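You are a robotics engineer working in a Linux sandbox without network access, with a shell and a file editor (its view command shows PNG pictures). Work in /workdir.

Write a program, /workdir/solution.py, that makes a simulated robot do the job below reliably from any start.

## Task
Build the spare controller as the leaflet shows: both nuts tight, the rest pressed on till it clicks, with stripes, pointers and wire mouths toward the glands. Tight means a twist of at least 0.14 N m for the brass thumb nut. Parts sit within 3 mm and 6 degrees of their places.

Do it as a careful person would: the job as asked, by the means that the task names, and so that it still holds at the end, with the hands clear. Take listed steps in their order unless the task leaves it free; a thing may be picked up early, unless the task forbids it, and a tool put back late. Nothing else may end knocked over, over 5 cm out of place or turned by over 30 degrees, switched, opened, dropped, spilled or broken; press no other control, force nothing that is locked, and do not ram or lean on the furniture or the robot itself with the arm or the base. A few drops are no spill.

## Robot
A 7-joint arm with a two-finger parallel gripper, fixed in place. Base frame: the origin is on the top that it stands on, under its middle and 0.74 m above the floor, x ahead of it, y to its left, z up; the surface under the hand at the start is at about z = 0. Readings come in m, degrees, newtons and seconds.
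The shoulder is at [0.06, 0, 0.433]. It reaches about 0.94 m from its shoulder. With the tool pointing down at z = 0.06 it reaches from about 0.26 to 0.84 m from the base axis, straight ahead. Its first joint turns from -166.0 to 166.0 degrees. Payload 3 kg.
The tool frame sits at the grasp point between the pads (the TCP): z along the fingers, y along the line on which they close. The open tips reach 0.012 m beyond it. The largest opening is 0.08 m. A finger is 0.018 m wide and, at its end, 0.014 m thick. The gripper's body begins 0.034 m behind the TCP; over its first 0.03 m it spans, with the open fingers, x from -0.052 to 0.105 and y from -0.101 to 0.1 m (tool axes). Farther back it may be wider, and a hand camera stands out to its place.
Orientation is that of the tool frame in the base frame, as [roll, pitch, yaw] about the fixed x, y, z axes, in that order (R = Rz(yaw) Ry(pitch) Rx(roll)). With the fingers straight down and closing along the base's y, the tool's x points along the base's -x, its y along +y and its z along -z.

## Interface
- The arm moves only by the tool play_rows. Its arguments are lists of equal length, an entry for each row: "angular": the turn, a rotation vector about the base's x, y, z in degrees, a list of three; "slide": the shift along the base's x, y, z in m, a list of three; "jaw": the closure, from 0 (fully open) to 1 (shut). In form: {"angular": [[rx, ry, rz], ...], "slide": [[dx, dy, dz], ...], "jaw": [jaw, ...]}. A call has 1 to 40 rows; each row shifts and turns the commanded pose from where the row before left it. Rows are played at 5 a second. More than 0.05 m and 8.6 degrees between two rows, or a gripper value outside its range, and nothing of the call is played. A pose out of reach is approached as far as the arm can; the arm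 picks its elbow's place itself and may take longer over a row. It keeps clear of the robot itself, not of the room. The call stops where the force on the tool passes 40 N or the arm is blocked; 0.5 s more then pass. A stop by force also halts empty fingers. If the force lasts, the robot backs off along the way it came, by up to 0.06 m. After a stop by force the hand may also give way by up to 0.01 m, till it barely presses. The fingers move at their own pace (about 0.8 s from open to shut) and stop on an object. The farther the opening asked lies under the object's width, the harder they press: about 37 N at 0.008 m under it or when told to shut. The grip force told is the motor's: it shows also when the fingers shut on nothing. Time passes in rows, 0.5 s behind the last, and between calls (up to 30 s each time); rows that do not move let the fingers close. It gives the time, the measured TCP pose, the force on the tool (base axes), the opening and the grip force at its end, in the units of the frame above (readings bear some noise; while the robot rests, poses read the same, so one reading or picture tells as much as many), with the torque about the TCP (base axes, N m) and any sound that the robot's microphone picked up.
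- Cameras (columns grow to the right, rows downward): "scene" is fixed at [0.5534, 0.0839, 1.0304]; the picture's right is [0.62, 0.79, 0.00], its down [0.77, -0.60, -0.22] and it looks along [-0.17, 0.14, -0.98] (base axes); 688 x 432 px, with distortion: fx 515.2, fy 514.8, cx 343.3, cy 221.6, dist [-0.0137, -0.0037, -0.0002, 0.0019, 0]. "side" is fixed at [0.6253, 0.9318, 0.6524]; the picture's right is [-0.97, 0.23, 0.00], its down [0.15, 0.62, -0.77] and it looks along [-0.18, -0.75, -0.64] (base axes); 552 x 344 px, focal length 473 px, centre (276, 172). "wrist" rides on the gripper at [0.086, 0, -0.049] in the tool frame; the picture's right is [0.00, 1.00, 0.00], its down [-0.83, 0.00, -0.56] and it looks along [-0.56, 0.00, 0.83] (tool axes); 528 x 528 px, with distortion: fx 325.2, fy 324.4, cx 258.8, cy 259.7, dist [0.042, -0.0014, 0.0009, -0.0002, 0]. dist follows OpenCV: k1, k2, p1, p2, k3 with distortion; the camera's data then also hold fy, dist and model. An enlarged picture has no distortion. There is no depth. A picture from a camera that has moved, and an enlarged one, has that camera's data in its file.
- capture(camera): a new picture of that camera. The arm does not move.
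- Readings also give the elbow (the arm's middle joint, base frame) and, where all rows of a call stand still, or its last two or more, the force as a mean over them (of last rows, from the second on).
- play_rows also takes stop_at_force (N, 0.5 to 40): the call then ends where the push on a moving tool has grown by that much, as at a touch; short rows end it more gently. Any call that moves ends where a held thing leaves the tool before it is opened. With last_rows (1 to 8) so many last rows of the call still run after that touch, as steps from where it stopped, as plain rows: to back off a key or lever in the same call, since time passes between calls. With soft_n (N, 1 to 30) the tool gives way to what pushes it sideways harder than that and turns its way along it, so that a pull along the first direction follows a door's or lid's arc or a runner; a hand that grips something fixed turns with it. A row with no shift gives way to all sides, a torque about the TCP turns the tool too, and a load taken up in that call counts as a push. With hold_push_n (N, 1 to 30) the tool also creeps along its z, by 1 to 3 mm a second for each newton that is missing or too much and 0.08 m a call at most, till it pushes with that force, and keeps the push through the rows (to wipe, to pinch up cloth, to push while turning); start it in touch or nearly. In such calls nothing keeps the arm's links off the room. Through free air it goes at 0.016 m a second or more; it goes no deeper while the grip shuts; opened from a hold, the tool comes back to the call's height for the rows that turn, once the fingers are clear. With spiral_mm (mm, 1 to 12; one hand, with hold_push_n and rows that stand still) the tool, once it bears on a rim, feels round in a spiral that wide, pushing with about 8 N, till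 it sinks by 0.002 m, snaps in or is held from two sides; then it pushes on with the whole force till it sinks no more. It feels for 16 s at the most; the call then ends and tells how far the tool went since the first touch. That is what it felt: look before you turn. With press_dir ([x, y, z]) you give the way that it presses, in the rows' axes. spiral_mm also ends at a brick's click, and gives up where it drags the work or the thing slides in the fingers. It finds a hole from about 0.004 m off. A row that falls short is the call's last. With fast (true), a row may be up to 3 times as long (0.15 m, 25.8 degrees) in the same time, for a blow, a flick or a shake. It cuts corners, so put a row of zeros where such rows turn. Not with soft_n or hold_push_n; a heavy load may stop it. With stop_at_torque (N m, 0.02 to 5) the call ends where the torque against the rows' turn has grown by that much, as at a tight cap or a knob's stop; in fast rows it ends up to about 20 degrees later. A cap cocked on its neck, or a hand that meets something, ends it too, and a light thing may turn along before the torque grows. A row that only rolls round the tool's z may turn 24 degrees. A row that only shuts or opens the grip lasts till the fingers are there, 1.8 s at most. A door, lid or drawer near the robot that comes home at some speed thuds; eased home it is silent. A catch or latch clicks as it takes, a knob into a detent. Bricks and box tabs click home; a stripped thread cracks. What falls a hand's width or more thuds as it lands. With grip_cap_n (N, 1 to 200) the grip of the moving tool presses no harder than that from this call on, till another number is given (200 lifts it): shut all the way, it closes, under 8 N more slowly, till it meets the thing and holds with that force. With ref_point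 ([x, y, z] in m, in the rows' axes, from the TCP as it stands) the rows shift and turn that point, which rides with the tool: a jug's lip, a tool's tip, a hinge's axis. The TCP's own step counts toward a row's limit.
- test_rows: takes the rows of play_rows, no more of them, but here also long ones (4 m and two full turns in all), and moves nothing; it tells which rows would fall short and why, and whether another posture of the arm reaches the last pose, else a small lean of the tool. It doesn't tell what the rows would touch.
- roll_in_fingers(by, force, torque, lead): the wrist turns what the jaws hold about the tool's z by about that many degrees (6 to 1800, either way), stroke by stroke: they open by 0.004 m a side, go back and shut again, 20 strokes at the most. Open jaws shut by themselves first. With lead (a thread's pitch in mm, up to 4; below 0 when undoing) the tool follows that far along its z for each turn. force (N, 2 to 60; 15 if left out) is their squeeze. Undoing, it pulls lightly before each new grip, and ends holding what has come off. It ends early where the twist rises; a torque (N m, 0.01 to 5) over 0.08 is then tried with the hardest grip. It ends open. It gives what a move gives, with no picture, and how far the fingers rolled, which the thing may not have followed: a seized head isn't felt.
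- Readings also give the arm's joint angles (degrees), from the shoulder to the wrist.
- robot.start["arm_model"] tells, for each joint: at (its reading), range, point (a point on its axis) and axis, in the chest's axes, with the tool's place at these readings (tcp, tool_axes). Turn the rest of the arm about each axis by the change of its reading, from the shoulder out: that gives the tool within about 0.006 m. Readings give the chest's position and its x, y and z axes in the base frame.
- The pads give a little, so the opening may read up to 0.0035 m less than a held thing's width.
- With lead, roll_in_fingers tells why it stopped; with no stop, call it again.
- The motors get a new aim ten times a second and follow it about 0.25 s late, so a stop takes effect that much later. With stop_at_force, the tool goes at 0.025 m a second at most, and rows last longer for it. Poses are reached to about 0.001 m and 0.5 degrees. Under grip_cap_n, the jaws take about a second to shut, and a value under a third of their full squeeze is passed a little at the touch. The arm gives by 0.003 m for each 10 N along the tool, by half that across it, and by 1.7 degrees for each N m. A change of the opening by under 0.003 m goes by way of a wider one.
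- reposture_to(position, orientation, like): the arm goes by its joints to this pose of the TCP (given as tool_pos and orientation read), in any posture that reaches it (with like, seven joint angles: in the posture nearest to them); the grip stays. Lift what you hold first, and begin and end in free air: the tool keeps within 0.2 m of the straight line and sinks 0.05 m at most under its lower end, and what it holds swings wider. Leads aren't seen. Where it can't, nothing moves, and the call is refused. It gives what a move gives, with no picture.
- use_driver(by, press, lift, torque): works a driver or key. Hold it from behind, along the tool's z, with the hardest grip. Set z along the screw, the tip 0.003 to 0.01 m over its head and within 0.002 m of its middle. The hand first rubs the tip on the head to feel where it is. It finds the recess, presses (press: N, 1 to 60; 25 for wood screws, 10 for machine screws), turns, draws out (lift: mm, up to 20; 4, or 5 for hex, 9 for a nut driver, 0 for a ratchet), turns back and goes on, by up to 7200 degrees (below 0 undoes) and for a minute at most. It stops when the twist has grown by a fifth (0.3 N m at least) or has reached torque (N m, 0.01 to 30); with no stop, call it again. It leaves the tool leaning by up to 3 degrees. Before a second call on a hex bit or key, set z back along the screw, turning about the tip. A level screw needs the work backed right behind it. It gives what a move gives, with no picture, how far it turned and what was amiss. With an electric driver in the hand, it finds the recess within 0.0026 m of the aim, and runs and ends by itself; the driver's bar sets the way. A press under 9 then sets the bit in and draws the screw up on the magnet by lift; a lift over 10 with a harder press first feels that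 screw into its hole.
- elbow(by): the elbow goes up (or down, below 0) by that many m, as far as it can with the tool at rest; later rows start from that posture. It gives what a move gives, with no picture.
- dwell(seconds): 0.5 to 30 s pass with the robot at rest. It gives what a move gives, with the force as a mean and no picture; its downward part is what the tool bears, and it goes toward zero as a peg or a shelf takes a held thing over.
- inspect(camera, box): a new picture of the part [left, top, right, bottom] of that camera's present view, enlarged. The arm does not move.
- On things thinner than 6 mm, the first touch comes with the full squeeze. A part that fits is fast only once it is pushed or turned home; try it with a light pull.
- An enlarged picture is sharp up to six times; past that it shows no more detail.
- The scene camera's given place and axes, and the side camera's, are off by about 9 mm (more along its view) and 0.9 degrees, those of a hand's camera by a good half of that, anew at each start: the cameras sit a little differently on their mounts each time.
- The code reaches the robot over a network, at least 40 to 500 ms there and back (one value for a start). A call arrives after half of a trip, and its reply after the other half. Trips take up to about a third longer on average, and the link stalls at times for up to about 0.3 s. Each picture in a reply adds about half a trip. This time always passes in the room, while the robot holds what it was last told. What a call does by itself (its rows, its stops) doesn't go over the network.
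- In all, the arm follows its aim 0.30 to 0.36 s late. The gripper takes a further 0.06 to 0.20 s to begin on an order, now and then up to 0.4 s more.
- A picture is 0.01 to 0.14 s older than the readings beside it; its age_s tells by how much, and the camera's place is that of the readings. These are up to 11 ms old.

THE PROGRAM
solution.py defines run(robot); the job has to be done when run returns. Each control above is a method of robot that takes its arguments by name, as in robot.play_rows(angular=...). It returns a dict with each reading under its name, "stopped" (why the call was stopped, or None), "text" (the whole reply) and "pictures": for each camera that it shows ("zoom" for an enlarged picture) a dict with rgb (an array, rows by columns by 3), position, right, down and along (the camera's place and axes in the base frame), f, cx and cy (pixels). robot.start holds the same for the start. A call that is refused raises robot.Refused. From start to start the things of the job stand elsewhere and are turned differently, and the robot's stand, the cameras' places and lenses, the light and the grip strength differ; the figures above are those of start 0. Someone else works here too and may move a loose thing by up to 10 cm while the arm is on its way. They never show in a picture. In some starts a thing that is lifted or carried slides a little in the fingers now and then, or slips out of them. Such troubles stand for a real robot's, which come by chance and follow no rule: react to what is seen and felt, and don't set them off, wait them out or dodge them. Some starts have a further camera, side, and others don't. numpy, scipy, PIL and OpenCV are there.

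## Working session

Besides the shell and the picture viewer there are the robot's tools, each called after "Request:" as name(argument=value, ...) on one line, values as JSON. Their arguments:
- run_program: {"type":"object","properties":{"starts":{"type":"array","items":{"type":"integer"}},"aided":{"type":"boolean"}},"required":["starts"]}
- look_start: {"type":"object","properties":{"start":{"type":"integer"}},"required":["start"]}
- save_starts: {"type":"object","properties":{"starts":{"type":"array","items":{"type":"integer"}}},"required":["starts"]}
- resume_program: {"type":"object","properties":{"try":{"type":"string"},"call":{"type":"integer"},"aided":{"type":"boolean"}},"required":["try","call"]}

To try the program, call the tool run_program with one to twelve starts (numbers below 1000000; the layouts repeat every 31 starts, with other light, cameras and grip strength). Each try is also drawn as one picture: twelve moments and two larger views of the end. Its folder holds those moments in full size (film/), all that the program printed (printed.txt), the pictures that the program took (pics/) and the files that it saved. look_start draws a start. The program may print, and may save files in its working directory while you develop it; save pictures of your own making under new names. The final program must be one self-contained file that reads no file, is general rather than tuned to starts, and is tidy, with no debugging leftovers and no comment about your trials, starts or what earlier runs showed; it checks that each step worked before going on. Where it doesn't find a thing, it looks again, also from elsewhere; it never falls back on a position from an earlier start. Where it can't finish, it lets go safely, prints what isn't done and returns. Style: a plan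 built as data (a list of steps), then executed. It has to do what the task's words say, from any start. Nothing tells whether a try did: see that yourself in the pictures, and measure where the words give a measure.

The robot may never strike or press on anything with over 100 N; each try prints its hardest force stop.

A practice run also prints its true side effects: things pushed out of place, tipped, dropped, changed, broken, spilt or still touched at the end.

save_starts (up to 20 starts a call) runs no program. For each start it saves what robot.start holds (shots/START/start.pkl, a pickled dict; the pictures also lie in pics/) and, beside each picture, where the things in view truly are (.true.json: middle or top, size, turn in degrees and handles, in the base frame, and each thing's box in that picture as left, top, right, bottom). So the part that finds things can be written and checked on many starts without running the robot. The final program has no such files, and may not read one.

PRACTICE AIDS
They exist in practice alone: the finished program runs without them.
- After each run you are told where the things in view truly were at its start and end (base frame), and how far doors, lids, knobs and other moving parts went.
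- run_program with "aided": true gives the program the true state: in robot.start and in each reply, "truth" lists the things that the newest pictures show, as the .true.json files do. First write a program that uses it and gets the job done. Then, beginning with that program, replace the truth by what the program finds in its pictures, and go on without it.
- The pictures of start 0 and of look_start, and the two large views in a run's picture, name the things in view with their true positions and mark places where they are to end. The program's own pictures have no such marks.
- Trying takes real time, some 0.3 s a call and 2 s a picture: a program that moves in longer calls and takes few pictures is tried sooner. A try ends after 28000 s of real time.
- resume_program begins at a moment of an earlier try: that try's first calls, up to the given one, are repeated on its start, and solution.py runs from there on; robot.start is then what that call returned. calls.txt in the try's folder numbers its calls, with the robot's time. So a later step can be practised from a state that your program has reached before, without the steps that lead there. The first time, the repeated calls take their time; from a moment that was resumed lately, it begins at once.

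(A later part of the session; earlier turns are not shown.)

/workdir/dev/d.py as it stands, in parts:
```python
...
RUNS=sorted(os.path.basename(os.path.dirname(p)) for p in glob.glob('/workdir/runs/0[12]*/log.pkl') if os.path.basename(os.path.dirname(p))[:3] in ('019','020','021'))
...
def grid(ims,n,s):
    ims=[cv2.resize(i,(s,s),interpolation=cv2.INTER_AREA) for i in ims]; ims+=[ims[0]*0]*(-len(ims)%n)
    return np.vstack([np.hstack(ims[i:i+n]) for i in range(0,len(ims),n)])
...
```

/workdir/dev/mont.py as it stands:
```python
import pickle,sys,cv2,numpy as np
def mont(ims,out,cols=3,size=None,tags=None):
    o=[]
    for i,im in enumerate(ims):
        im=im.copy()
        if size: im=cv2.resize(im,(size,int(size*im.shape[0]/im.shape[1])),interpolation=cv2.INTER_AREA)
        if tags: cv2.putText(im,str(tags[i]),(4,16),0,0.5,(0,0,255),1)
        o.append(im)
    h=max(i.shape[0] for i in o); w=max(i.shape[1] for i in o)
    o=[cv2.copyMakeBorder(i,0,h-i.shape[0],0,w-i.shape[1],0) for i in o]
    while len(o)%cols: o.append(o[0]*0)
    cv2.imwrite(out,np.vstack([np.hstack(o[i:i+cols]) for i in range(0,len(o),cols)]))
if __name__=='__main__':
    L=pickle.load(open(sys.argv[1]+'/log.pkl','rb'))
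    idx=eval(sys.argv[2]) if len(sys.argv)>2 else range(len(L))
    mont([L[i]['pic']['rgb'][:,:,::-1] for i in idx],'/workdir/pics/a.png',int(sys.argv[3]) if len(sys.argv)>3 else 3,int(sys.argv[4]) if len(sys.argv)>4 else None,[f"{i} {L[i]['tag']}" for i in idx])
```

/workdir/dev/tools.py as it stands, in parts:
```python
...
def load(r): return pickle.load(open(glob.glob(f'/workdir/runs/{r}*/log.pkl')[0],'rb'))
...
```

```bash
cd /workdir; cat src/07_colour.py; cat dev/c2.py dev/d.py
```

```text
# ---------------------------------------------------------------- colours and the search for poses

# How each paint looks beside the table's wood, in logarithms of (red / green, green / blue, lightness):
# the two ends of its range, its spread in hue and in lightness, and its share of a picture.
PAINTS = {
    "wood": ((0.025, 0.045, 0.1), (-0.03, -0.06, -0.3), 0.022, 0.2, 0.6),
    "paper": ((-0.03, -0.04, 0.1), (-0.06, -0.08, 0.1), 0.02, 0.3, 0.06),
    "pale": ((-0.14, -0.12, 0.2), (-0.125, -0.125, -0.2), 0.02, 0.2, 0.12),
    "grey": ((-0.09, -0.18, 0.1), (-0.085, -0.16, -0.15), 0.02, 0.2, 0.04),
    "black": ((-0.09, -0.15, -0.9), (-0.08, -0.15, -0.45), 0.03, 0.15, 0.01),
    "white": ((-0.085, -0.14, 0.4), (-0.085, -0.14, 0.8), 0.03, 0.2, 0.005),
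    "steel": ((-0.09, -0.14, 0.4), (-0.02, -0.04, -0.05), 0.04, 0.25, 0.005),
    "blue": ((-0.45, -0.42, -0.1), (-0.19, -0.26, -0.1), 0.04, 0.4, 0.03),
    "green": ((-0.62, 0.19, 0.0), (-0.28, 0.0, 0.0), 0.04, 0.45, 0.005),
    "yellow": ((0.02, 1.0, 0.2), (-0.03, 0.4, 0.2), 0.05, 0.45, 0.003),
    "brass": ((0.14, 0.5, 0.0), (0.1, 0.22, 0.0), 0.04, 0.45, 0.003),
    "orange": ((0.43, 0.53, 0.0), (0.27, 0.1, 0.0), 0.04, 0.45, 0.003),
}
CHANNEL = {paint: channel for channel, paint in enumerate([*PAINTS, "not wood", "any"])}


def tones(rgb):
    red, green, blue = np.moveaxis(np.log(rgb + np.float32(4)), -1, 0)
    return np.stack([red - green, green - blue, (red + green + blue) / 3], -1)


def wood_hue(views):
    """The commonest warm hue in these views."""
    hues = np.concatenate([tones(view.blurred(2))[view.usable > 0][::7, :2] for view in views])
    warm = hues[hues.sum(1) > np.percentile(hues.sum(1), 55)]
    hue = np.median(warm, 0)
    for _ in range(5):
        hue = hues[np.linalg.norm(hues - hue, axis=1) < 0.05].mean(0)
    return hue


def judge_paints(view, wood, scale):
    """Give each pixel the log odds of each paint; scale is the pixels for each mm of what is looked at."""
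    image = view.blurred(0.7)
    tone = tones(image)
    coarse = cv2.resize(40 * tone[..., 2], None, fx=0.25 / scale, fy=0.25 / scale, interpolation=cv2.INTER_AREA)
    around = cv2.medianBlur(np.pad(coarse.astype(np.uint8), 8, "reflect"), 17)[8:-8, 8:-8].astype(np.float32)
    tone[..., 2] -= cv2.resize(around, tuple(view.size)) / 40
    tone[..., :2] -= wood
    densities = []
    for one, other, hue_spread, light_spread, _ in PAINTS.values():
        spread = np.float32([hue_spread, hue_spread, light_spread])
        off, span = (tone - np.float32(one)) / spread, np.subtract(other, one, dtype=np.float32) / spread
        off -= np.clip(off @ span / (span @ span), 0, 1)[..., None] * span
        volume = 15.7 * spread.prod() * (1 + np.linalg.norm(span) / 2.5)
        densities.append((1 + np.einsum("ijk,ijk->ij", off, off) / 12) ** -7.5 / volume)
    densities = np.stack(densities, -1)
    overall = densities @ np.float32([paint[-1] for paint in PAINTS.values()]) + 0.02
    odds = np.minimum(np.log(densities / overall[..., None] + 0.1), 2.3)
    glare = image.max(2) > 247
    odds[glare] = np.where(np.array(list(PAINTS)) == "black", -1, np.maximum(odds[glare], 0))
    view.paint_odds = np.dstack([odds, np.minimum(-0.7 - odds[..., 0], 1.2), 0 * overall]) * view.usable[..., None]
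    view.range = view.focus / scale


def paint_scores(skin, poses, views, others=None):
    """How well the views' colours bear out a shape at each pose, for each of its samples.

    With others (placed shapes), what they hide from a view doesn't count."""
    poses = np.asarray(poses, np.float32)
    world = carried(poses, skin.points)
    scores = np.zeros(world.shape[:2], np.float32)
    for view in views:
        eyes = np.einsum("nji,nj->ni", poses[:, :3, :3], view.eye.astype(np.float32) - poses[:, :3, 3])
        facing = np.maximum(0, unit(eyes - skin.points.mean(0)) @ skin.normals.T)
        camera = (world - view.eye.astype(np.float32)) @ view.pose[:3, :3].astype(np.float32)
        pixels = camera[..., :2] * (view.focus / np.maximum(camera[..., 2:], 1)) + np.float32(view.centre + 0.5)
        pixels = np.clip(pixels, 0, np.float32(view.size - 1)).astype(np.int32)
        for shape, place in others or ():
            for n, pose in enumerate(poses):
                back = inverse(pose if place is None else place)
                lifted = apply(back @ pose, skin.points + 0.2 * skin.normals)
                facing[n] *= ~shape.hides(lifted, apply(back, view.eye))
        nearness = np.minimum(view.range / np.maximum(camera[..., 2], 1), 1.3) ** 2
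        scores += facing * nearness * view.paint_odds[pixels[..., 1], pixels[..., 0], skin.channels]
    return scores * skin.area / len(views)


@functools.cache
def painted_skin(shape, count):
    """About that many samples on a shape's faces, each with its paint's channel."""
    area = len(shape.skin(3.0).points) * 9.0 / count
    skin = shape.skin(float(np.sqrt(area)))
    return SimpleNamespace(points=skin.points.astype(np.float32), normals=skin.normals.astype(np.float32),
                           channels=np.array([CHANNEL[paint] for paint in skin.paints]), area=area)


def jiggled(poses, middle, twists):
    """Each pose shifted, and turned about the shape's middle, by its twist."""
    moved = poses.copy()
    moved[:, :3, :3] = Rotation.from_rotvec(twists[:, 3:], degrees=True).as_matrix() @ poses[:, :3, :3]
    moved[:, :3, 3] += twists[:, :3] + (poses[:, :3, :3] - moved[:, :3, :3]) @ middle
    return moved


def climb(shape, poses, views, spread, keep, count=400, rounds=10, tries=12):
    """Move the best of these poses to where the colours bear them out most; best first."""
    skin, chance = painted_skin(shape, count), np.random.default_rng(0)
    scores = paint_scores(skin, poses, views).sum(1)
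    for kept, size in zip(np.geomspace(*keep, rounds).round().astype(int), np.geomspace(1, 0.2, rounds)):
        best = np.argsort(-scores)[:kept]
        poses, scores = poses[best], scores[best]
        twists = chance.normal(size=(len(poses), tries, 6)) * spread * size
        twists[:, 0] = 0
        moved = jiggled(poses.repeat(tries, 0), shape.middle, twists.reshape(-1, 6))
        results = paint_scores(skin, moved, views).sum(1).reshape(-1, tries)
        poses, scores = moved[results.argmax(1) + tries * np.arange(len(poses))], results.max(1)
    best = np.argsort(-scores)
    return poses[best], scores[best]


def peaks(views, paint, middle, reach, levels, width, least):
    """Places within reach of the middle where the views agree on a patch of that paint; best first."""
    step = width / 4
    offsets = np.arange(-reach, reach + step, step)
    grid = np.stack(np.meshgrid(middle[0] + offsets, middle[1] + offsets, levels), -1)
    total, count = 0, 0
    for view in views:
        box = (2 * round(0.35 * width * view.focus / view.range) + 1,) * 2
        odds = cv2.blur(cv2.blur(np.maximum(view.paint_odds[..., CHANNEL[paint]], -1), box), box)
        total += view.read(odds, grid) * view.shows(grid)
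        count += view.shows(grid)
    strengths = (total - 0.5) / (count + 0.5)
    strength = cv2.GaussianBlur(strengths.max(2).astype(np.float32), (0, 0), 0.7)
    rows, columns = np.nonzero((strength == cv2.dilate(strength, np.ones((7, 7)))) & (strength > least))
    found = [(strength[r, c], grid[r, c, strengths[r, c].argmax()]) for r, c in zip(rows, columns)]
    return sorted(found, key=lambda peak: -peak[0])


@functools.cache
def with_surround(kind):
    """A flat thing's shape on a patch of bare table."""
    shape = kind.shape
    patches = [oblong(*shape.middle[:2], *(shape.high - shape.low)[:2] + wider) for wider in (24, 0)]
    return Shape(shape.solids + [mark(patches[0], 0.1, "wood"), mark(patches[1], 0.12, "any")])


LEVEL = np.array([1, 1, 0, 0, 0, 1])  # the ways in which a thing can move on the table


def find_flat(kind, views, places, others=()):
    """The best pose, flat on the table near one of these places, and its edges' support."""
    shape, results = with_surround(kind), []
    poses = np.array([flat(*place[:2], yaw) @ shift(-kind.shape.middle * (1, 1, 0))
                      for place in places for yaw in range(0, 360, 15)])
    best = climb(shape, poses, views, 12 * LEVEL, (min(len(poses), 60), 4), 700)[0][0]
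    for pose in (best, best @ shift(kind.shape.middle) @ turn(Z * 180) @ shift(-kind.shape.middle)):
        pose = climb(shape, pose[None], views, 5 * LEVEL, (1, 1), 2500, 8, 20)[0][0]
        pose, support = fit_edges(kind.shape, pose, views, (5, 3, 2, 1.5), 5 * LEVEL + 1e-3, others=others)
        colour = paint_scores(painted_skin(shape, 2500), [pose], views).sum()
        results.append((colour * support.mean(), pose, support.mean()))
    return max(results, key=lambda result: result[0])[1:]


def calibrate(pose, views, nominal):
    """The case's pose and the camera's mount that make these views of the case agree."""
    corners, spread = CASE_BLOCK.corners, np.array([5, 5, 5, 0, 0, 1])
    seen = [apply(climb(CASE_BLOCK, pose[None], [view], spread, (1, 1), 5000, 16, 24)[0][0], corners) for view in views]
    wanted = [(view.project(points), view.shows(points) / view.scale(pose[:3, 3])) for view, points in zip(views, seen)]

    def misses(twists):
        for view in views:
            view.pose = view.tool @ nudged(nominal, twists[6:])
        points = apply(nudged(pose, twists[:6] * LEVEL), corners)
        errors = [(view.project(points) - pixels) * weights[:, None] for view, (pixels, weights) in zip(views, wanted)]
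        return np.r_[np.ravel(errors), twists / np.r_[[20] * 6, 2, 2, 2, 0.2, 0.2, 0.2]]

    twists = least_squares(misses, np.zeros(12), loss="soft_l1").x
    misses(twists)
    pose, mount = nudged(pose, twists[:6] * LEVEL), nudged(nominal, twists[6:])
    return fit_mount(CASE.shape, pose, views, mount, nominal, (2.2, 1.8, 1.4, 1, 0.7), 10 * LEVEL + 1e-3)


CUBE_TURNS = np.array([turn(rotvec) for rotvec in Rotation.create_group("O").as_rotvec(degrees=True)])
ROUND_TURNS = np.array([turn(X * flip) @ turn(Z * spin) for flip in (0, 180) for spin in range(0, 360, 5)])
FACE_TURNS = np.array([turn(Z * yaw) @ cube for yaw in range(0, 90, 15) for cube in CUBE_TURNS])
ANY_TURNS = np.array([turn(rotvec) for rotvec in Rotation.random(500, 0).as_rotvec(degrees=True)])


def unlikeness(kind, a, b):
    """The least angle between two poses of a part, allowing for its symmetry."""
    if not kind.alike:
        return angle(a[:3, 2], b[:3, 2])
    return min(gap(a @ turn(Z * spin), b)[1] for spin in range(0, 360, kind.alike))


def distinct(kind, poses, count, apart=25):
    chosen = []
    for pose in poses:
        if len(chosen) < count and all(unlikeness(kind, pose, other) > apart for other in chosen):
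            chosen.append(pose)
    return chosen


def guess_part(kind, views, place, ground):
    """Poses near a place that the colours bear out, resting on the ground or any way up, and the best score."""
    shape, spread = kind.shape, np.array([2.5, 2.5, 2.5, 14, 14, 14])
    resting = shift(place) @ FACE_TURNS @ shift(-kind.centre)
    resting[:, 2, 3] += ground - carried(resting, shape.corners)[..., 2].min(1)
    resting, scores = climb(shape, resting, views, spread * LEVEL, (70, 12), 300, 9, 8)
    free = np.r_[resting, shift(place) @ ANY_TURNS @ shift(-kind.centre)]
    free, more = climb(shape, free, views, spread, (80, 6), 300, 14, 10)
    return distinct(kind, resting, 3), distinct(kind, free, 2), max(scores[0], more[0])


def settled(kind, pose):
    """The pose set exactly on a face or flank if it nearly lies so, and the ways it may then still move."""
    up = pose[2, :3]
    rests = [Z, -Z, unit(up * (1, 1, 0))] if kind.is_round else [*np.eye(3), *-np.eye(3)]
    rest = max(rests, key=lambda rest: rest @ up)
    if angle(rest, up) > 7:
        return None, None
    by = unit(np.cross(pose[:3, :3] @ rest, Z)) * angle(rest, up)
    rolls = kind.is_round and rest[2] == 0
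    return jiggled(pose[None], kind.centre, np.r_[0, 0, 0, by][None])[0], (1, 1, 1, 10 if rolls else 1e-3, 1e-3, 10)


def judge_part(kind, views, pose, others, ground):
    """A part's pose refined on its edges, with how well it fits."""
    shape = kind.shape
    fits = [(*fit_edges(shape, pose, views, (2, 1.3, 0.9), (2, 2, 2, 10, 10, 10), others=others), 1.0)]
    rest, spread = settled(kind, fits[0][0])
    if rest is not None and abs(apply(rest, shape.corners)[:, 2].min() - ground) < 2.5:
        axes = turn(Z * heading(rest[:3, 2]))[:3, :3]
        fits.append((*fit_edges(shape, rest, views, (1.3, 0.9), spread, axes, others), 1.3))
    pose, support, trust = max(fits, key=lambda fit: fit[1].mean() * fit[2])
    trust *= 0.6 if apply(pose, shape.corners)[:, 2].min() < ground - 3 else 1
    colour = paint_scores(painted_skin(shape, 5000), [pose], views, [(shape, None), *others]).sum()
    worth = colour * np.sqrt(max(0.0, (support - 0.12).sum()) * shape.spacing / len(views) * trust)
    return SimpleNamespace(kind=kind, pose=pose, support=support.mean(), colour=colour, worth=worth)


def find_part(kinds, views, place, others, ground):
    """The best fits of parts of these kinds near a place; best first."""
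    guesses, fits = {kind: guess_part(kind, views, place, ground) for kind in kinds}, []
    for kind, (resting, free, score) in guesses.items():
        if score > max(0, 0.8 * max(guess[2] for guess in guesses.values())):
            first = [judge_part(kind, views, pose, others, ground) for pose in distinct(kind, resting + free, 5, 8)]
            best = max(first, key=lambda fit: fit.worth).pose
            turned = best @ shift(kind.centre) @ (ROUND_TURNS if kind.is_round else CUBE_TURNS) @ shift(-kind.centre)
            jitter = np.array([0.3, 0.3, 0.3, 1, 1, 1]) * (1 if kind.is_round else 3)
            turned = climb(kind.shape, turned, views, jitter, (24, 12), 2500, 3, 6)[0]
            fits += first + [judge_part(kind, views, pose, others, ground)
                             for pose in distinct(kind, [best, *turned], 4, 12)[1:]]
    return sorted(fits, key=lambda fit: -fit.worth)
import pickle
def sights(mount,pixels=((0,-.45),(0,.05),(.45,-.3),(-.45,-.3))):
    out=[]
    for side in range(0,360,30):
        for tilt in (-20,0,20):
            for u,v in pixels:
                tool=pointing_down(side,tilt); out.append((tool,(tool@mount)[:3,:3]@unit(np.array([u,v,1]))))
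    return np.array([o[0] for o in out]),np.array([o[1] for o in out])
def run(robot):
    arm=Arm(robot); log=[]; M=arm.mount; K=arm.kinematics; truth={}; placed=[(PLATE,np.eye(4))]
    ter=Terrain(placed,np.float32(125)); pts=np.r_[PALM_POINTS,finger_points(80)]
    def go(G,j):
        for cost,poses in arm.routes(j):
            if not len(poses) or ter.depth(carried(poses,pts),10).max()==0: break
        t=arm.reply['t']; ok=arm.glide(*poses,G); d=np.abs(arm.joints-j).max()
        if not ok: print('go',cost,len(poses),round(arm.reply['t']-t,1),arm.reply['stopped'],np.round(j),np.round(arm.joints))
        if not ok or d>45:
            if not arm.reposture(G,j): print('refused')
        return d
    def pic(tag,box=None):
        c=robot.capture(camera='wrist') if box is None else robot.inspect(camera='wrist',box=box); p=list(c['pictures'].values())[0]
        for t in c.get('truth') or []:
            if 'centre' in t: truth[t['name'],tuple(np.round(t['centre'],2))]=t
        log.append(dict(tag=tag,pic=p,tool=arm.pose,truth=c.get('truth'),t=arm.reply['t']))
    hs=np.arange(-87.5,88,25)[::1 if heading(arm.pose[:3,3])<0 else -1]; D=[]
    for h in hs:
        along=unit(np.array([90.,0,-480])); side=1 if hs[0]>0 else -1
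        if abs(h)>80: side=np.sign(h)
        elif abs(h)<15 or True: side=np.sign(h)
        down=-Y*side; right=unit(np.cross(down,along)); cam=shift(440,0,480); cam[:3,:3]=np.c_[right,np.cross(along,right),along]
        G=turn(Z*h)@cam@inverse(M); j,st=K.solve([G]); D.append(go(G,j[0])); pic('survey')
    L=[t for t in truth.values() if t['name']=='leaflet']; mid=np.mean([t['centre'] for t in truth.values() if 'thumb nut' in t['name'] or 'knob' in t['name'] or 'circuit' in t['name']],0); L=min(L,key=lambda t:np.linalg.norm(t['centre']-mid))
    LP=flat(*np.array(L['centre'][:2])*1000,L['yaw']); 
    if LP[:3,1]@LP[:3,3]<0: LP=LP@turn(Z*180)
    LP=LP@shift(0,-96.5,0)
    placed.append((Shape([block(0,60,420,120,0,270,'any'),block(0,690,3000,1000,0,900,'any')]),LP)); ter=Terrain(placed,np.float32(125))
    tools,rays=sights(M); last=[arm.joints]
    def study(tag,target,dist,field,n,spin=0):
        G=tools.copy(); G[:,:3,3]=target-rays*dist-tools[:,:3,:3]@M[:3,3]; J,st=K.solve(G)
        st=st+(ter.depth(carried(G,pts),10)>0)*1e3; seen=[]
        for k in range(n):
            off=np.degrees(np.arccos(-rays[:,2])); c=st+np.abs(J-last[0]).max(1)/30+np.abs(off-35)/10
            for i in seen: c=c+np.maximum(0,58-np.degrees(np.arccos(np.clip(rays@rays[i],-1,1))))/6+spin*np.maximum(0,tools[:,:3,0]@tools[i,:3,0])
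            i=c.argmin()
            if c[i]>500: print('no look',tag); return
            seen.append(i); last[0]=J[i]; D.append(go(G[i],J[i])); cam=inverse(arm.pose@M); p=apply(cam,target); u=259+325*p[:2]/p[2]; h=325*field/2/p[2]; u=np.clip(u,h,527-h)
            pic(tag,[int(x) for x in (*(u-h),*(u+h))])
    things=list(truth.values())
    study('case',apply(LP,[0,-138,15]),300,270,4,3)
    for i,t in enumerate(sorted(things,key=lambda t:heading(t['centre']))):
        if any(w in t['name'] for w in ('capac','relay','blade fuse','terminal plug','control knob','thumb nut')): study(f"{i} {t['name']}",np.array(t['centre'])*1000,250,130,3)
        elif 'board' in t['name']: study('board',np.array(t['centre'])*1000,300,230,3)
    print(len(log),arm.reply['t'],np.round(np.percentile(D,[50,90,100])))
    pickle.dump(dict(log=log,things=things,mount=M,start={k:v for k,v in robot.start.items() if k!='pictures'}),open('log.pkl','wb'))
import sys; sys.path.insert(0,'/workdir/dev')
from tools import *
use(globals(),'04','05')
RUNS=sorted(os.path.basename(os.path.dirname(p)) for p in glob.glob('/workdir/runs/0[12]*/log.pkl') if os.path.basename(os.path.dirname(p))[:3] in ('019','020','021'))
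def leaflet_true(D):
    T=D['things']; mid=np.mean([t['centre'] for t in T if 'thumb nut' in t['name'] or 'knob' in t['name'] or 'circuit' in t['name']],0)
    L=min([t for t in T if t['name']=='leaflet'],key=lambda t:np.linalg.norm(t['centre']-mid)); LP=flat(*np.array(L['centre'][:2])*1000,L['yaw'])
    return LP@shift(0,-96.5,0)
use(globals(),'07')
def grid(ims,n,s):
    ims=[cv2.resize(i,(s,s),interpolation=cv2.INTER_AREA) for i in ims]; ims+=[ims[0]*0]*(-len(ims)%n)
    return np.vstack([np.hstack(ims[i:i+n]) for i in range(0,len(ims),n)])
def mkview(l,M,nom,own=True):
    v=View(l['pic'],camera_pose(l['pic'])@inverse(nom) if own else l['tool'],M)
    for s in (0,180): v.usable[v.covered(FINGER.solids,v.tool@turn(Z*s)@shift(0,40,0),v.focus/25)]=0
    return v
```

```bash
cd /workdir; cat dev/tools.py dev/v5.py dev/v7.py dev/x1.py mk; ls runs; ls shots | head -40; ls shots/0 shots/0/pics; ls start0/pics
```

```text
import sys,glob,pickle,os
sys.path.insert(0,'/workdir/dev')
from mont import mont
def use(g,*pats):
    for f in sorted(glob.glob('/workdir/src/*.py')):
        if not pats or os.path.basename(f)[:2] in pats: exec(compile(open(f).read(),f,'exec'),g)
use(globals(),'01','02','03')
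np.set_printoptions(precision=2,suppress=True,linewidth=200)
def load(r): return pickle.load(open(glob.glob(f'/workdir/runs/{r}*/log.pkl')[0],'rb'))
def draw(view,items,zoom=1,crop=None):
    im=cv2.resize(view.rgb[:,:,::-1],None,fx=zoom,fy=zoom,interpolation=cv2.INTER_CUBIC).copy()
    for shape,pose in items:
        p,s,a,_=shape.edges_seen(apply(inverse(pose),view.eye))
        for u in (view.project(apply(pose,p))+.5)*zoom-.5:
            if abs(u).max()<5000: cv2.circle(im,tuple(int(round(x*8)) for x in u),4,(255,0,255),-1,cv2.LINE_AA,3)
    if crop:
        shape,pose=items[0]; c=(view.project(apply(pose,shape.middle))*zoom).astype(int); r=int(shape.radius*crop*view.scale(pose[:3,3])*zoom)
        im=cv2.getRectSubPix(im,(2*r,2*r),(float(c[0]),float(c[1])))
    return im
def measure(make,par,free,groups,reaches=(3,2,1.5,1,.7,.5),spacing=1.0,mount=None):
    """groups: list of [pose, views, spread]; fits the named dims"""
    par=dict(par); free=list(free); p0=np.array([par[k] for k in free],float); n=len(free); guess=[g[0] for g in groups]
    for reach in reaches:
        sh=Shape(make(par),spacing); D=[]; E0=ENDS(sh.solids); P=sh.edges.points; dv=E0[:,1]-E0[:,0]
        t=np.clip(np.einsum('nej,ej->ne',P[:,None]-E0[:,0],dv)/(dv**2).sum(1),0,1); eo=np.linalg.norm(E0[:,0]+t[...,None]*dv-P[:,None],axis=2).argmin(1); pw=t[np.arange(len(P)),eo]
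        for k in free:
            d=(ENDS(make({**par,k:par[k]+.01}))-E0)[eo]/.01
            D.append(d[:,0]+(d[:,1]-d[:,0])*pw[:,None])
        D=np.array(D).reshape(n,-1,3); S=[[EdgeSearch(v,sh,g[0],reach) for v in g[1]] for g in groups]; dp=np.zeros(n); cur=np.array([par[k] for k in free],float)
        from scipy.spatial import cKDTree
        tree=cKDTree(P)
        for ss in S:
            for s in ss: s.seen=tree.query(s.points)[1] if len(s.points) else np.zeros(0,int)
        nv=sum(len(s) for s in S); off=np.zeros((nv,3))
        for width in reach*np.array([.8,.6,.45,.35,.3]):
            m=n+6*len(groups)+3*nv; N=np.zeros((m,m)); b=np.zeros(m); N[:n,:n]=np.eye(n)/4; b[:n]=(p0-cur-dp)/4; W=[]; vi=0
            for gi,g in enumerate(groups):
                sl=slice(n+6*gi,n+6*gi+6); pr=np.diag(np.array(g[2],float)**-2); N[sl,sl]+=pr; b[sl]+=pr@twist_between(g[0],guess[gi])
                for s in S[gi]:
                    w=apply(g[0],s.points+np.einsum('k,knj->nj',dp,D[:,s.seen]))+off[vi]; mi,we=s.match(w,width)
                    J=np.zeros((len(w),m)); J[:,:n]=np.einsum('knj,nj->nk',D[:,s.seen]@g[0][:3,:3].T,s.across); J[:,sl]=s.slopes(w,g[0][:3,3])
                    o=n+6*len(groups)+3*vi; J[:,o:o+3]=s.across; k=len(w)*.02/width**2+1; N[o:o+3,o:o+3]+=np.eye(3)*k; b[o:o+3]-=off[vi]*k; vi+=1
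                    N+=J.T*we@J/width**2; b+=J.T@(we*mi)/width**2; W.append(we)
            x=np.linalg.solve(N,b); dp+=x[:n]; off+=x[n+6*len(groups):].reshape(-1,3)
            for gi,g in enumerate(groups): g[0]=nudged(g[0],x[n+6*gi:n+6*gi+6])
        for k,d in zip(free,dp): par[k]+=d
    sd=np.sqrt(np.diag(np.linalg.inv(N)))[:n]
    print(' '.join(f"{k}={par[k]:.2f}"+('?' if s>.1 else '') for k,s in zip(free,sd)),'support',np.concatenate(W).mean().round(2))
    for g in groups: print('   pose',g[0][:3,3],Rotation.from_matrix(g[0][:3,:3]).as_euler('xyz',degrees=True))
    return par
def calib(shape,pose,views,mount,reaches=(4,3,2,1.5,1,.7,.5),spread=(20,20,1e-3,1e-3,1e-3,10)):
    guess=pose
    for reach in reaches:
        for v in views: v.pose=v.tool@mount
        S=[EdgeSearch(v,shape,pose,reach) for v in views]
        for width in reach*np.array([.8,.6,.45,.35,.3]):
            N=np.diag(np.r_[spread,[10]*3,[2]*3].astype(float)**-2); b=N@np.r_[twist_between(pose,guess),twist_between(mount,NOM)]; W=[]
            for s in S:
                v=s.view; now=v.tool@mount; w=apply(v.pose@inverse(now)@pose,s.points); mi,we=s.match(w,width)
                J=np.c_[s.slopes(w,pose[:3,3]),-s.slopes(w,v.eye)@np.kron(np.eye(2),v.tool[:3,:3])]
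                N+=J.T*we@J/width**2; b+=J.T@(we*mi)/width**2; W.append(we)
            x=np.linalg.solve(N,b); pose=nudged(pose,x[:6]); mount=nudged(mount,x[6:])
    for v in views: v.pose=v.tool@mount
    print('mount',twist_between(NOM,mount),'pose',pose[:3,3],heading(pose[:3,0]),np.array([w.mean() for w in W]))
    return pose,mount

NOM=shift(86,0,-49)@turn(Y*-34.2)@turn(Z*90)
def TP(l):
    T=shift(l['p']*1000); T[:3,:3]=l['R']; return T
def VW(l,M): return View(l['pic'],TP(l),M)
def G(p): return type('g',(),p)
def ENDS(solids): return np.concatenate([s.corners[s.edges[:,:2]] for s in solids])
from d import *
import tools,time
for r in RUNS[int(sys.argv[1]):int(sys.argv[2])]:
    D=load(r); L=D['log']; M=D['mount']; S=[mkview(l,M,M) for l in L if l['tag']=='survey']; w=wood_hue(S); LP=leaflet_true(D)
    t=time.time()
    for v in S: judge_paints(v,w,.68)
    P=peaks(S,'pale',(300,0),700,[10],80,0.5)
    pose0,sup=find_flat(CASE,S,[p for s,p in P[:12]])
    C=[mkview(l,M,M) for l in L if l['tag']=='case']; V=[v for v in S if v.shows(pose0[:3,3])]
    for v in C: judge_paints(v,w,v.scale(pose0[:3,3]))
    pose,mount,sup2=calibrate(pose0,C+V,M)
    for v in S: v.pose=v.tool@mount
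    off=[np.linalg.norm(twist_between(pose,fit_edges(CASE.shape,pose,[v],(1.5,1),(1,1,1e-3,1e-3,1e-3,1e-3))[0])) for v in C]
    P=peaks(S,'blue',pose[:2,3],600,[3],70,-.3); pk=np.array([p[0] for p in P[:3]]); b,bs=find_flat(BOARD,S,[p for s,p in P[:4]])
    B=[mkview(l,mount,M) for l in L if l['tag']=='board']; b,bs2=fit_edges(BOARD.shape,b,B,(3,2,1.5,1,.7))
    ob=[np.linalg.norm(twist_between(b,fit_edges(BOARD.shape,b,[v],(1.5,1),(1,1,1e-3,1e-3,1e-3,1e-3))[0])) for v in B]
    tb=[t for t in D['things'] if 'circuit' in t['name']][0]
    print(r[9:],round(sup,2),round(sup2,3),'mount',twist_between(M,mount).round(1),round(heading(pose[:3,0]),2),np.array(off),'board',round(bs,2),round(bs2.mean(),2),twist_between(flat(*np.array(tb['centre'][:2])*1000,tb['yaw']),b).round(1),np.array(ob),pk)
    pickle.dump((mount,pose,w,b),open(f'/tmp/{r}.pkl','wb'))
from d import *
import time
KIND={'capac':CAPACITOR,'relay':RELAY,'fuse':FUSE,'two':PLUGS[2],'three':PLUGS[3],'four':PLUGS[4],'knob':KNOB,'nut':NUT}
ims=[];out=[];stats=[]
for r in RUNS[int(sys.argv[1]):int(sys.argv[2])]:
    D=load(r); L=D['log']; M=D['mount']; mount,case,w,board=pickle.load(open(f'/tmp/{r}.pkl','rb'))
    T=sorted(D['things'],key=lambda t:heading(t['centre']))
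    for tag in dict.fromkeys(l['tag'] for l in L if l['tag'][0].isdigit()):
        t=T[int(tag.split()[0])]; p=np.array(t['centre'])*1000; V=[mkview(l,mount,M) for l in L if l['tag']==tag]; kind=[k for n,k in KIND.items() if n in tag][0]
        t0=time.time()
        if len(sys.argv)>3 and not any(x in tag for x in sys.argv[3:]): continue
        for v in V: judge_paints(v,w,v.scale(p))
        t1=time.time()
        P=peaks(V,kind.paint,p,21,np.arange(4,36,3),12,-.5)
        if not P: print(r,tag,'no seed'); continue
        s,seed=min(P,key=lambda q:np.linalg.norm(q[1]-p)-10*q[0])
        ground=8*(np.abs(apply(inverse(case),seed)[:2])<(93,62)).all()
        F=find_part([k for k in PARTS if k.paint==kind.paint],V,seed,[(CASE.shape,case)] if np.linalg.norm(p-case[:3,3])<160 else [],ground); t3=t2=time.time()
        f=F[0]; c=apply(f.pose,f.kind.shape.middle); g=[g for g in F if g.kind is not f.kind or unlikeness(f.kind,f.pose,g.pose)>20]
        dy=(heading(f.pose[:3,0])-t['yaw']+180)%360-180; dy=0 if kind is NUT else (dy+90)%180-90 if kind.alike==180 else dy; dt=angle(f.pose[:3,2],Z)-t['tilt']
        bad=f.kind is not kind or np.linalg.norm(c-p-(0,0,.6))>1.9 or abs(dy)>3 or abs(dt)>2.5
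        stats.append((kind.name,*(c-p),dy,dt,f.support,f.colour,g[0].worth/f.worth if g else 0))
        if not bad: out.append((r,tag,kind.name,f.pose)); continue
        print(r[9:],kind.name[:5],f.kind.name[:5],f'{s:.1f}',(c-p).round(1),round(angle(f.pose[:3,2],Z)),t['tilt'],round(dy),' '.join(f'{g.colour:.0f}/{g.support:.2f}/{g.worth:.0f}' for g in [f]+g[:1]))
        ims+=[draw(v,[(f.kind.shape,f.pose)],1,1.25) for v in V]
pickle.dump(stats,open(f'/tmp/stats{sys.argv[1]}.pkl','wb')); print(t1-t0,t2-t1)
ims and cv2.imwrite(f'/tmp/a{sys.argv[1]}.png',grid(ims,12,130)); pickle.dump(out,open(f'/tmp/fits{sys.argv[1]}.pkl','wb'))
import pickle,time
np.set_printoptions(precision=2,suppress=True,linewidth=200)
DOWN=turn(Y*180)
class Kin:
    def __init__(s,m):
        s.q0=np.array(m['at']); s.lo,s.hi=np.array(m['range']).T
        s.pt=np.array(m['point'])*1000+[0,0,433]; s.ax=unit(np.array(m['axis']))
        s.T=shift(np.array(m['tcp'])*1000+[0,0,433]); s.T[:3,:3]=Rotation.from_matrix(np.array(m['tool_axes']).T).as_matrix()
    def fk(s,q):
        T=np.eye(4);P=[];Ax=[]
        for i in range(7):
            P.append(apply(T,s.pt[i]));Ax.append(T[:3,:3]@s.ax[i])
            T=T@shift(s.pt[i])@turn(s.ax[i]*(q[i]-s.q0[i]))@shift(-s.pt[i])
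        return T@s.T,np.array(P),np.array(Ax)
    def ik(s,G):
        best=None
        for q7 in (-160,-45,70):
          q=np.array([heading(G[:3,3]),20,0,120,0,45,q7],float)
          for it in range(60):
            T,P,Ax=s.fk(q); e=twist_between(T,G)*([.001]*3+[.3/57.3]*3)
            J=np.vstack([np.cross(Ax,T[:3,3]-P).T/1000,0.3*Ax.T]); Ji=J.T@np.linalg.inv(J@J.T+1e-4*np.eye(6))
            g=np.zeros(7);g[2]=-0.3*np.radians(q[2]); dq=Ji@e+(np.eye(7)-Ji@J)@g
            q=np.clip(q+np.degrees(dq)*min(1,0.4/max(1e-9,abs(dq).max())),s.lo+3,s.hi-3)
          c=np.linalg.norm(e)*1000+abs(q[2])*0.01+abs(q[4])*0.01
          if best is None or c<best[0]: best=(c,q)
        return best[1]
AM={'at': [30.2, 3.24, 0.91, 134.49, -0.08, 42.27, 31.18], 'range': [[-164.0, 164.0], [-99.0, 99.0], [-164.0, 164.0], [6.0, 174.0], [-164.0, 164.0], [-33.0, 179.0], [-209.0, 119.0]], 'point': [[0.06, 0.0, 0.0], [0.06, 0.0, 0.0], [0.0755, 0.009, 0.3155], [0.146, 0.0515, 0.3109], [0.4193, 0.2167, 0.0822], [0.4193, 0.2167, 0.0822], [0.4946, 0.2622, -0.0248]], 'axis': [[0.0, 0.0, 1.0], [-0.503, 0.8643, 0.0], [0.0489, 0.0285, 0.9984], [-0.5166, 0.8562, 0.0009], [0.5755, 0.348, -0.74], [-0.5175, 0.8557, 0.0], [0.0, 0.0, -1.0]], 'tcp': [0.4946, 0.2622, -0.1248], 'tool_axes': [[-1.0, 0.0003, 0.0], [0.0003, 1.0, 0.0], [0.0, 0.0, -1.0]]}
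class A:
    def __init__(s,robot):
        s.r=robot; s.take(robot.start); s.jaw=1-robot.start['gripper_width']/0.08; s.C=s.T; s.log=[]; s.k=Kin(AM)
    def take(s,r):
        if 'tool_pos' in r:
            s.last=r; s.T=shift(np.array(r['tool_pos'])*1000); s.T[:3,:3]=Rotation.from_euler('xyz',r['orientation'],degrees=True).as_matrix()
        return r
    def show(s,tag,r,G=None):
        extra=[l for l in r['text'].split('\n') if l.split(':')[0] not in('t','tool_pos','orientation','contact_force','ft_torque','gripper_width','grasp_force','joint angles','elbow','chest position','chest axes','stops so far',"joints allow a turn about the tool's z of")]
        print(tag,r['t'],s.T[:3,3],'' if G is None else twist_between(G,s.T).round(1),'F',r['contact_force'],r['ft_torque'],'w',r['gripper_width'],r['grasp_force'],extra or '')
    def path(s,Gs,w=None,step=30,ang=8,hold=0,tag='mv',**k):
        if w is not None: s.jaw=float(np.clip(1-w/80,0,1))
        rows=[];T=s.C
        for G in Gs:
            d=twist_between(T,G); n=int(max(1,np.ceil(np.linalg.norm(d[:3])/step),np.ceil(np.linalg.norm(d[3:])/ang))); rows+=[d/n]*n; T=G
        rows=np.array(rows+[np.zeros(6)]*hold)
        r=s.take(s.r.play_rows(angular=rows[:,3:].tolist(),slide=(rows[:,:3]/1000).tolist(),jaw=[s.jaw]*len(rows),**k)); s.show(tag,r,G); s.C=s.T if r['stopped'] else G; return r
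    def move(s,G,**k): return s.path([G],**k)
    def by(s,*d,**k): return s.path([shift(*d)@s.C],**k)
    def grip(s,w,n=1,**k):
        s.jaw=float(np.clip(1-w/80,0,1)); r=s.take(s.r.play_rows(angular=[[0,0,0]]*n,slide=[[0,0,0]]*n,jaw=[s.jaw]*n,**k)); s.show('grip',r); return r
    def go(s,G):
        q=s.k.ik(G); r=s.take(s.r.reposture_to(position=(G[:3,3]/1000).tolist(),orientation=Rotation.from_matrix(G[:3,:3]).as_euler('xyz',degrees=True).tolist(),like=q.tolist())); s.show('go',r,G); s.C=G
    def pic(s,tag,box=None,camera='wrist'):
        r=s.r.capture(camera=camera) if box is None else s.r.inspect(camera=camera,box=box)
        p=list(r['pictures'].values())[0]
        s.log.append(dict(tag=tag,pic=p,p=s.T[:3,3]/1000,R=s.T[:3,:3].copy(),w=s.last['gripper_width'],truth=r.get('truth')))
        pickle.dump(s.log,open('log.pkl','wb'))
        for t in r.get('truth') or []:
            if 'centre' in t and np.linalg.norm(np.array(t['centre'])*1000-s.T[:3,3])<35: print('   ',tag,t['name'],apply(inverse(s.T),np.array(t['centre'])*1000),t['centre'],t['yaw'],t['tilt'])
    def hand(s,tag): s.pic(tag,[160,290,360,490])
    def side(s,tag,half=45):
        c=s.r.start['pictures']['side'] if 'side' in s.r.start['pictures'] else None
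        P=np.array([0.6253, 0.9318, 0.6524])*1000; R=np.array([[-0.9727,0.2322,0],[0.149,0.624,-0.767],[-0.1781,-0.7461,-0.6416]])
        d=R@(s.T[:3,3]-P); u=276+472.6*d[0]/d[2]; v=172+472.6*d[1]/d[2]; h=472.6*half/d[2]
        s.pic(tag,[int(u-h),int(v-h),int(u+h),int(v+h)],'side')
CASE=flat(548.05,215.68,-134.92)
def at(x,y,z,yaw,tilt=0): return flat(x,y,yaw,z)@turn(Y*tilt)@DOWN
#!/bin/sh
cat src/01_geom.py dev/x1.py - > solution.py
003_start11
004_start50
005_start0
006_start0
007_start0
008_start0
009_start0
010_start0
011_start0
012_start0
013_start0
014_start0
015_start0
016_start0
017_start31
017_start32
017_start33
017_start34
018_start62
018_start63
019_start64
019_start65
019_start66
019_start67
019_start68
019_start69
019_start70
019_start71
019_start72
019_start73
0
1
10
11
12
13
14
15
16
17
18
19
2
20
21
22
23
24
25
26
27
28
29
3
30
4
5
6
7
8
9
shots/0:
pics
start.pkl

shots/0/pics:
000_scene.json
000_scene.png
000_scene.true.json
000_side.json
000_side.png
000_side.true.json
000_wrist.json
000_wrist.png
000_wrist.true.json
000_scene.json
000_scene.png
000_side.json
000_side.png
000_wrist.json
000_wrist.png
```

View /workdir/start0/pics/000_scene.png

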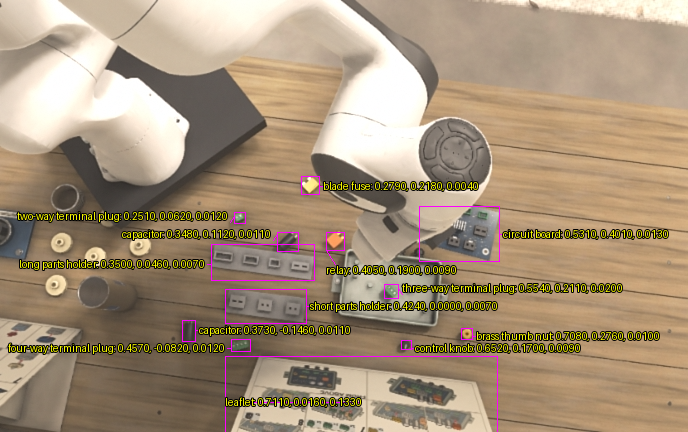

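```bash
cd /workdir; cat > dev/q1.py <<'E'
from d import *
import json,collections
mine=('capac','relay','blade fuse','terminal plug','control knob','thumb nut','circuit board')
seen=collections.defaultdict(list)
for s in range(31):
    T={}
    for f in glob.glob(f'/workdir/shots/{s}/pics/*.true.json'):
        J=json.load(open(f)); J=J if isinstance(J,list) else J.get('things',J)
        for t in J:
            if 'centre' in t: T[t['name'],tuple(np.round(t['centre'],2))]=t
    T=list(T.values()); P=[t for t in T if any(w in t['name'] for w in mine)]
    for t in T:
        if t in P: continue
        d=min([np.hypot(*(np.array(t['centre'])-p['centre'])[:2])*1000 for p in P if 'board' not in p['name']] or [999])
        seen[t['name']].append((round(d),s,np.round(np.array(t['size'])*1000).tolist(),round(t['centre'][2]*1000)))
    b=[t for t in P if 'board' in t['name']]
    print(s,len(P),[ (round(np.hypot(*t['centre'][:2])*1000),t['tilt']) for t in b],end=' | ')
print()
for n,v in seen.items(): v.sort(); print(n,len(v),v[0][2:],[x[:2] for x in v[:5]])
E
python dev/q1.py; python -c "
import json;print(json.load(open('/workdir/shots/0/pics/000_scene.true.json'))[:2])"
```

```text
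0 12 [(665, 0)] | 1 12 [(801, 0)] | 2 12 [(496, 0)] | 3 12 [(417, 0)] | 4 12 [(305, 0)] | 5 12 [(439, 0)] | 6 12 [(702, 0)] | 7 12 [(371, 0)] | 8 12 [(344, 0)] | 9 12 [(353, 0)] | 10 12 [(865, 0)] | 11 12 [(301, 0)] | 12 12 [(340, 0)] | 13 12 [(818, 0)] | 14 12 [(243, 0)] | 15 12 [(741, 0)] | 16 12 [(251, 0)] | 17 12 [(379, 0)] | 18 12 [(355, 0)] | 19 12 [(283, 0)] | 20 12 [(454, 0)] | 21 12 [(872, 0)] | 22 12 [(339, 0)] | 23 12 [(413, 0)] | 24 12 [(797, 0)] | 25 12 [(828, 0)] | 26 12 [(387, 0)] | 27 12 [(361, 0)] | 28 12 [(309, 0)] | 29 12 [(785, 0)] | 30 12 [(353, 0)] | 
leaflet 13 ([420.0, 193.0, 265.0], 133) [(127, 6), (142, 9), (146, 17), (147, 24), (153, 22)]
long parts holder 16 ([204.0, 48.0, 14.0], 7) [(32, 27), (34, 21), (52, 4), (61, 24), (66, 0)]
short parts holder 15 ([156.0, 48.0, 14.0], 7) [(41, 15), (62, 3), (65, 14), (88, 0), (105, 26)]
impeller 3 ([40.0, 40.0, 18.0], 9) [(86, 14), (159, 4), (248, 15)]
pump casing 2 ([57.0, 57.0, 130.0], 65) [(167, 24), (262, 15)]Traceback (most recent call last):
  File "<string>", line 2, in <module>
    import json;print(json.load(open('/workdir/shots/0/pics/000_scene.true.json'))[:2])
                      ~~~~~~~~~~~~~~~~~~~~~~~~~~~~~~~~~~~~~~~~~~~~~~~~~~~~~~~~~~~~^^^^
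KeyError: slice(None, 2, None)
```

```bash
cd /workdir; cat > dev/q2.py <<'E'
from d import *
D=load(RUNS[int(sys.argv[1])]); cv2.imwrite('/tmp/a.png',grid([l['pic']['rgb'][:,:,::-1] for l in D['log'] if l['tag']=='survey'],4,400))
E
python dev/q2.py 1; ls /tmp/*.pkl
```

```text
/tmp/019_start64.pkl
/tmp/019_start65.pkl
/tmp/019_start66.pkl
/tmp/019_start67.pkl
/tmp/019_start68.pkl
/tmp/019_start69.pkl
/tmp/019_start70.pkl
/tmp/019_start71.pkl
/tmp/019_start72.pkl
/tmp/019_start73.pkl
/tmp/fits0.pkl
/tmp/fits4.pkl
/tmp/fits5.pkl
/tmp/stats0.pkl
/tmp/stats5.pkl
```

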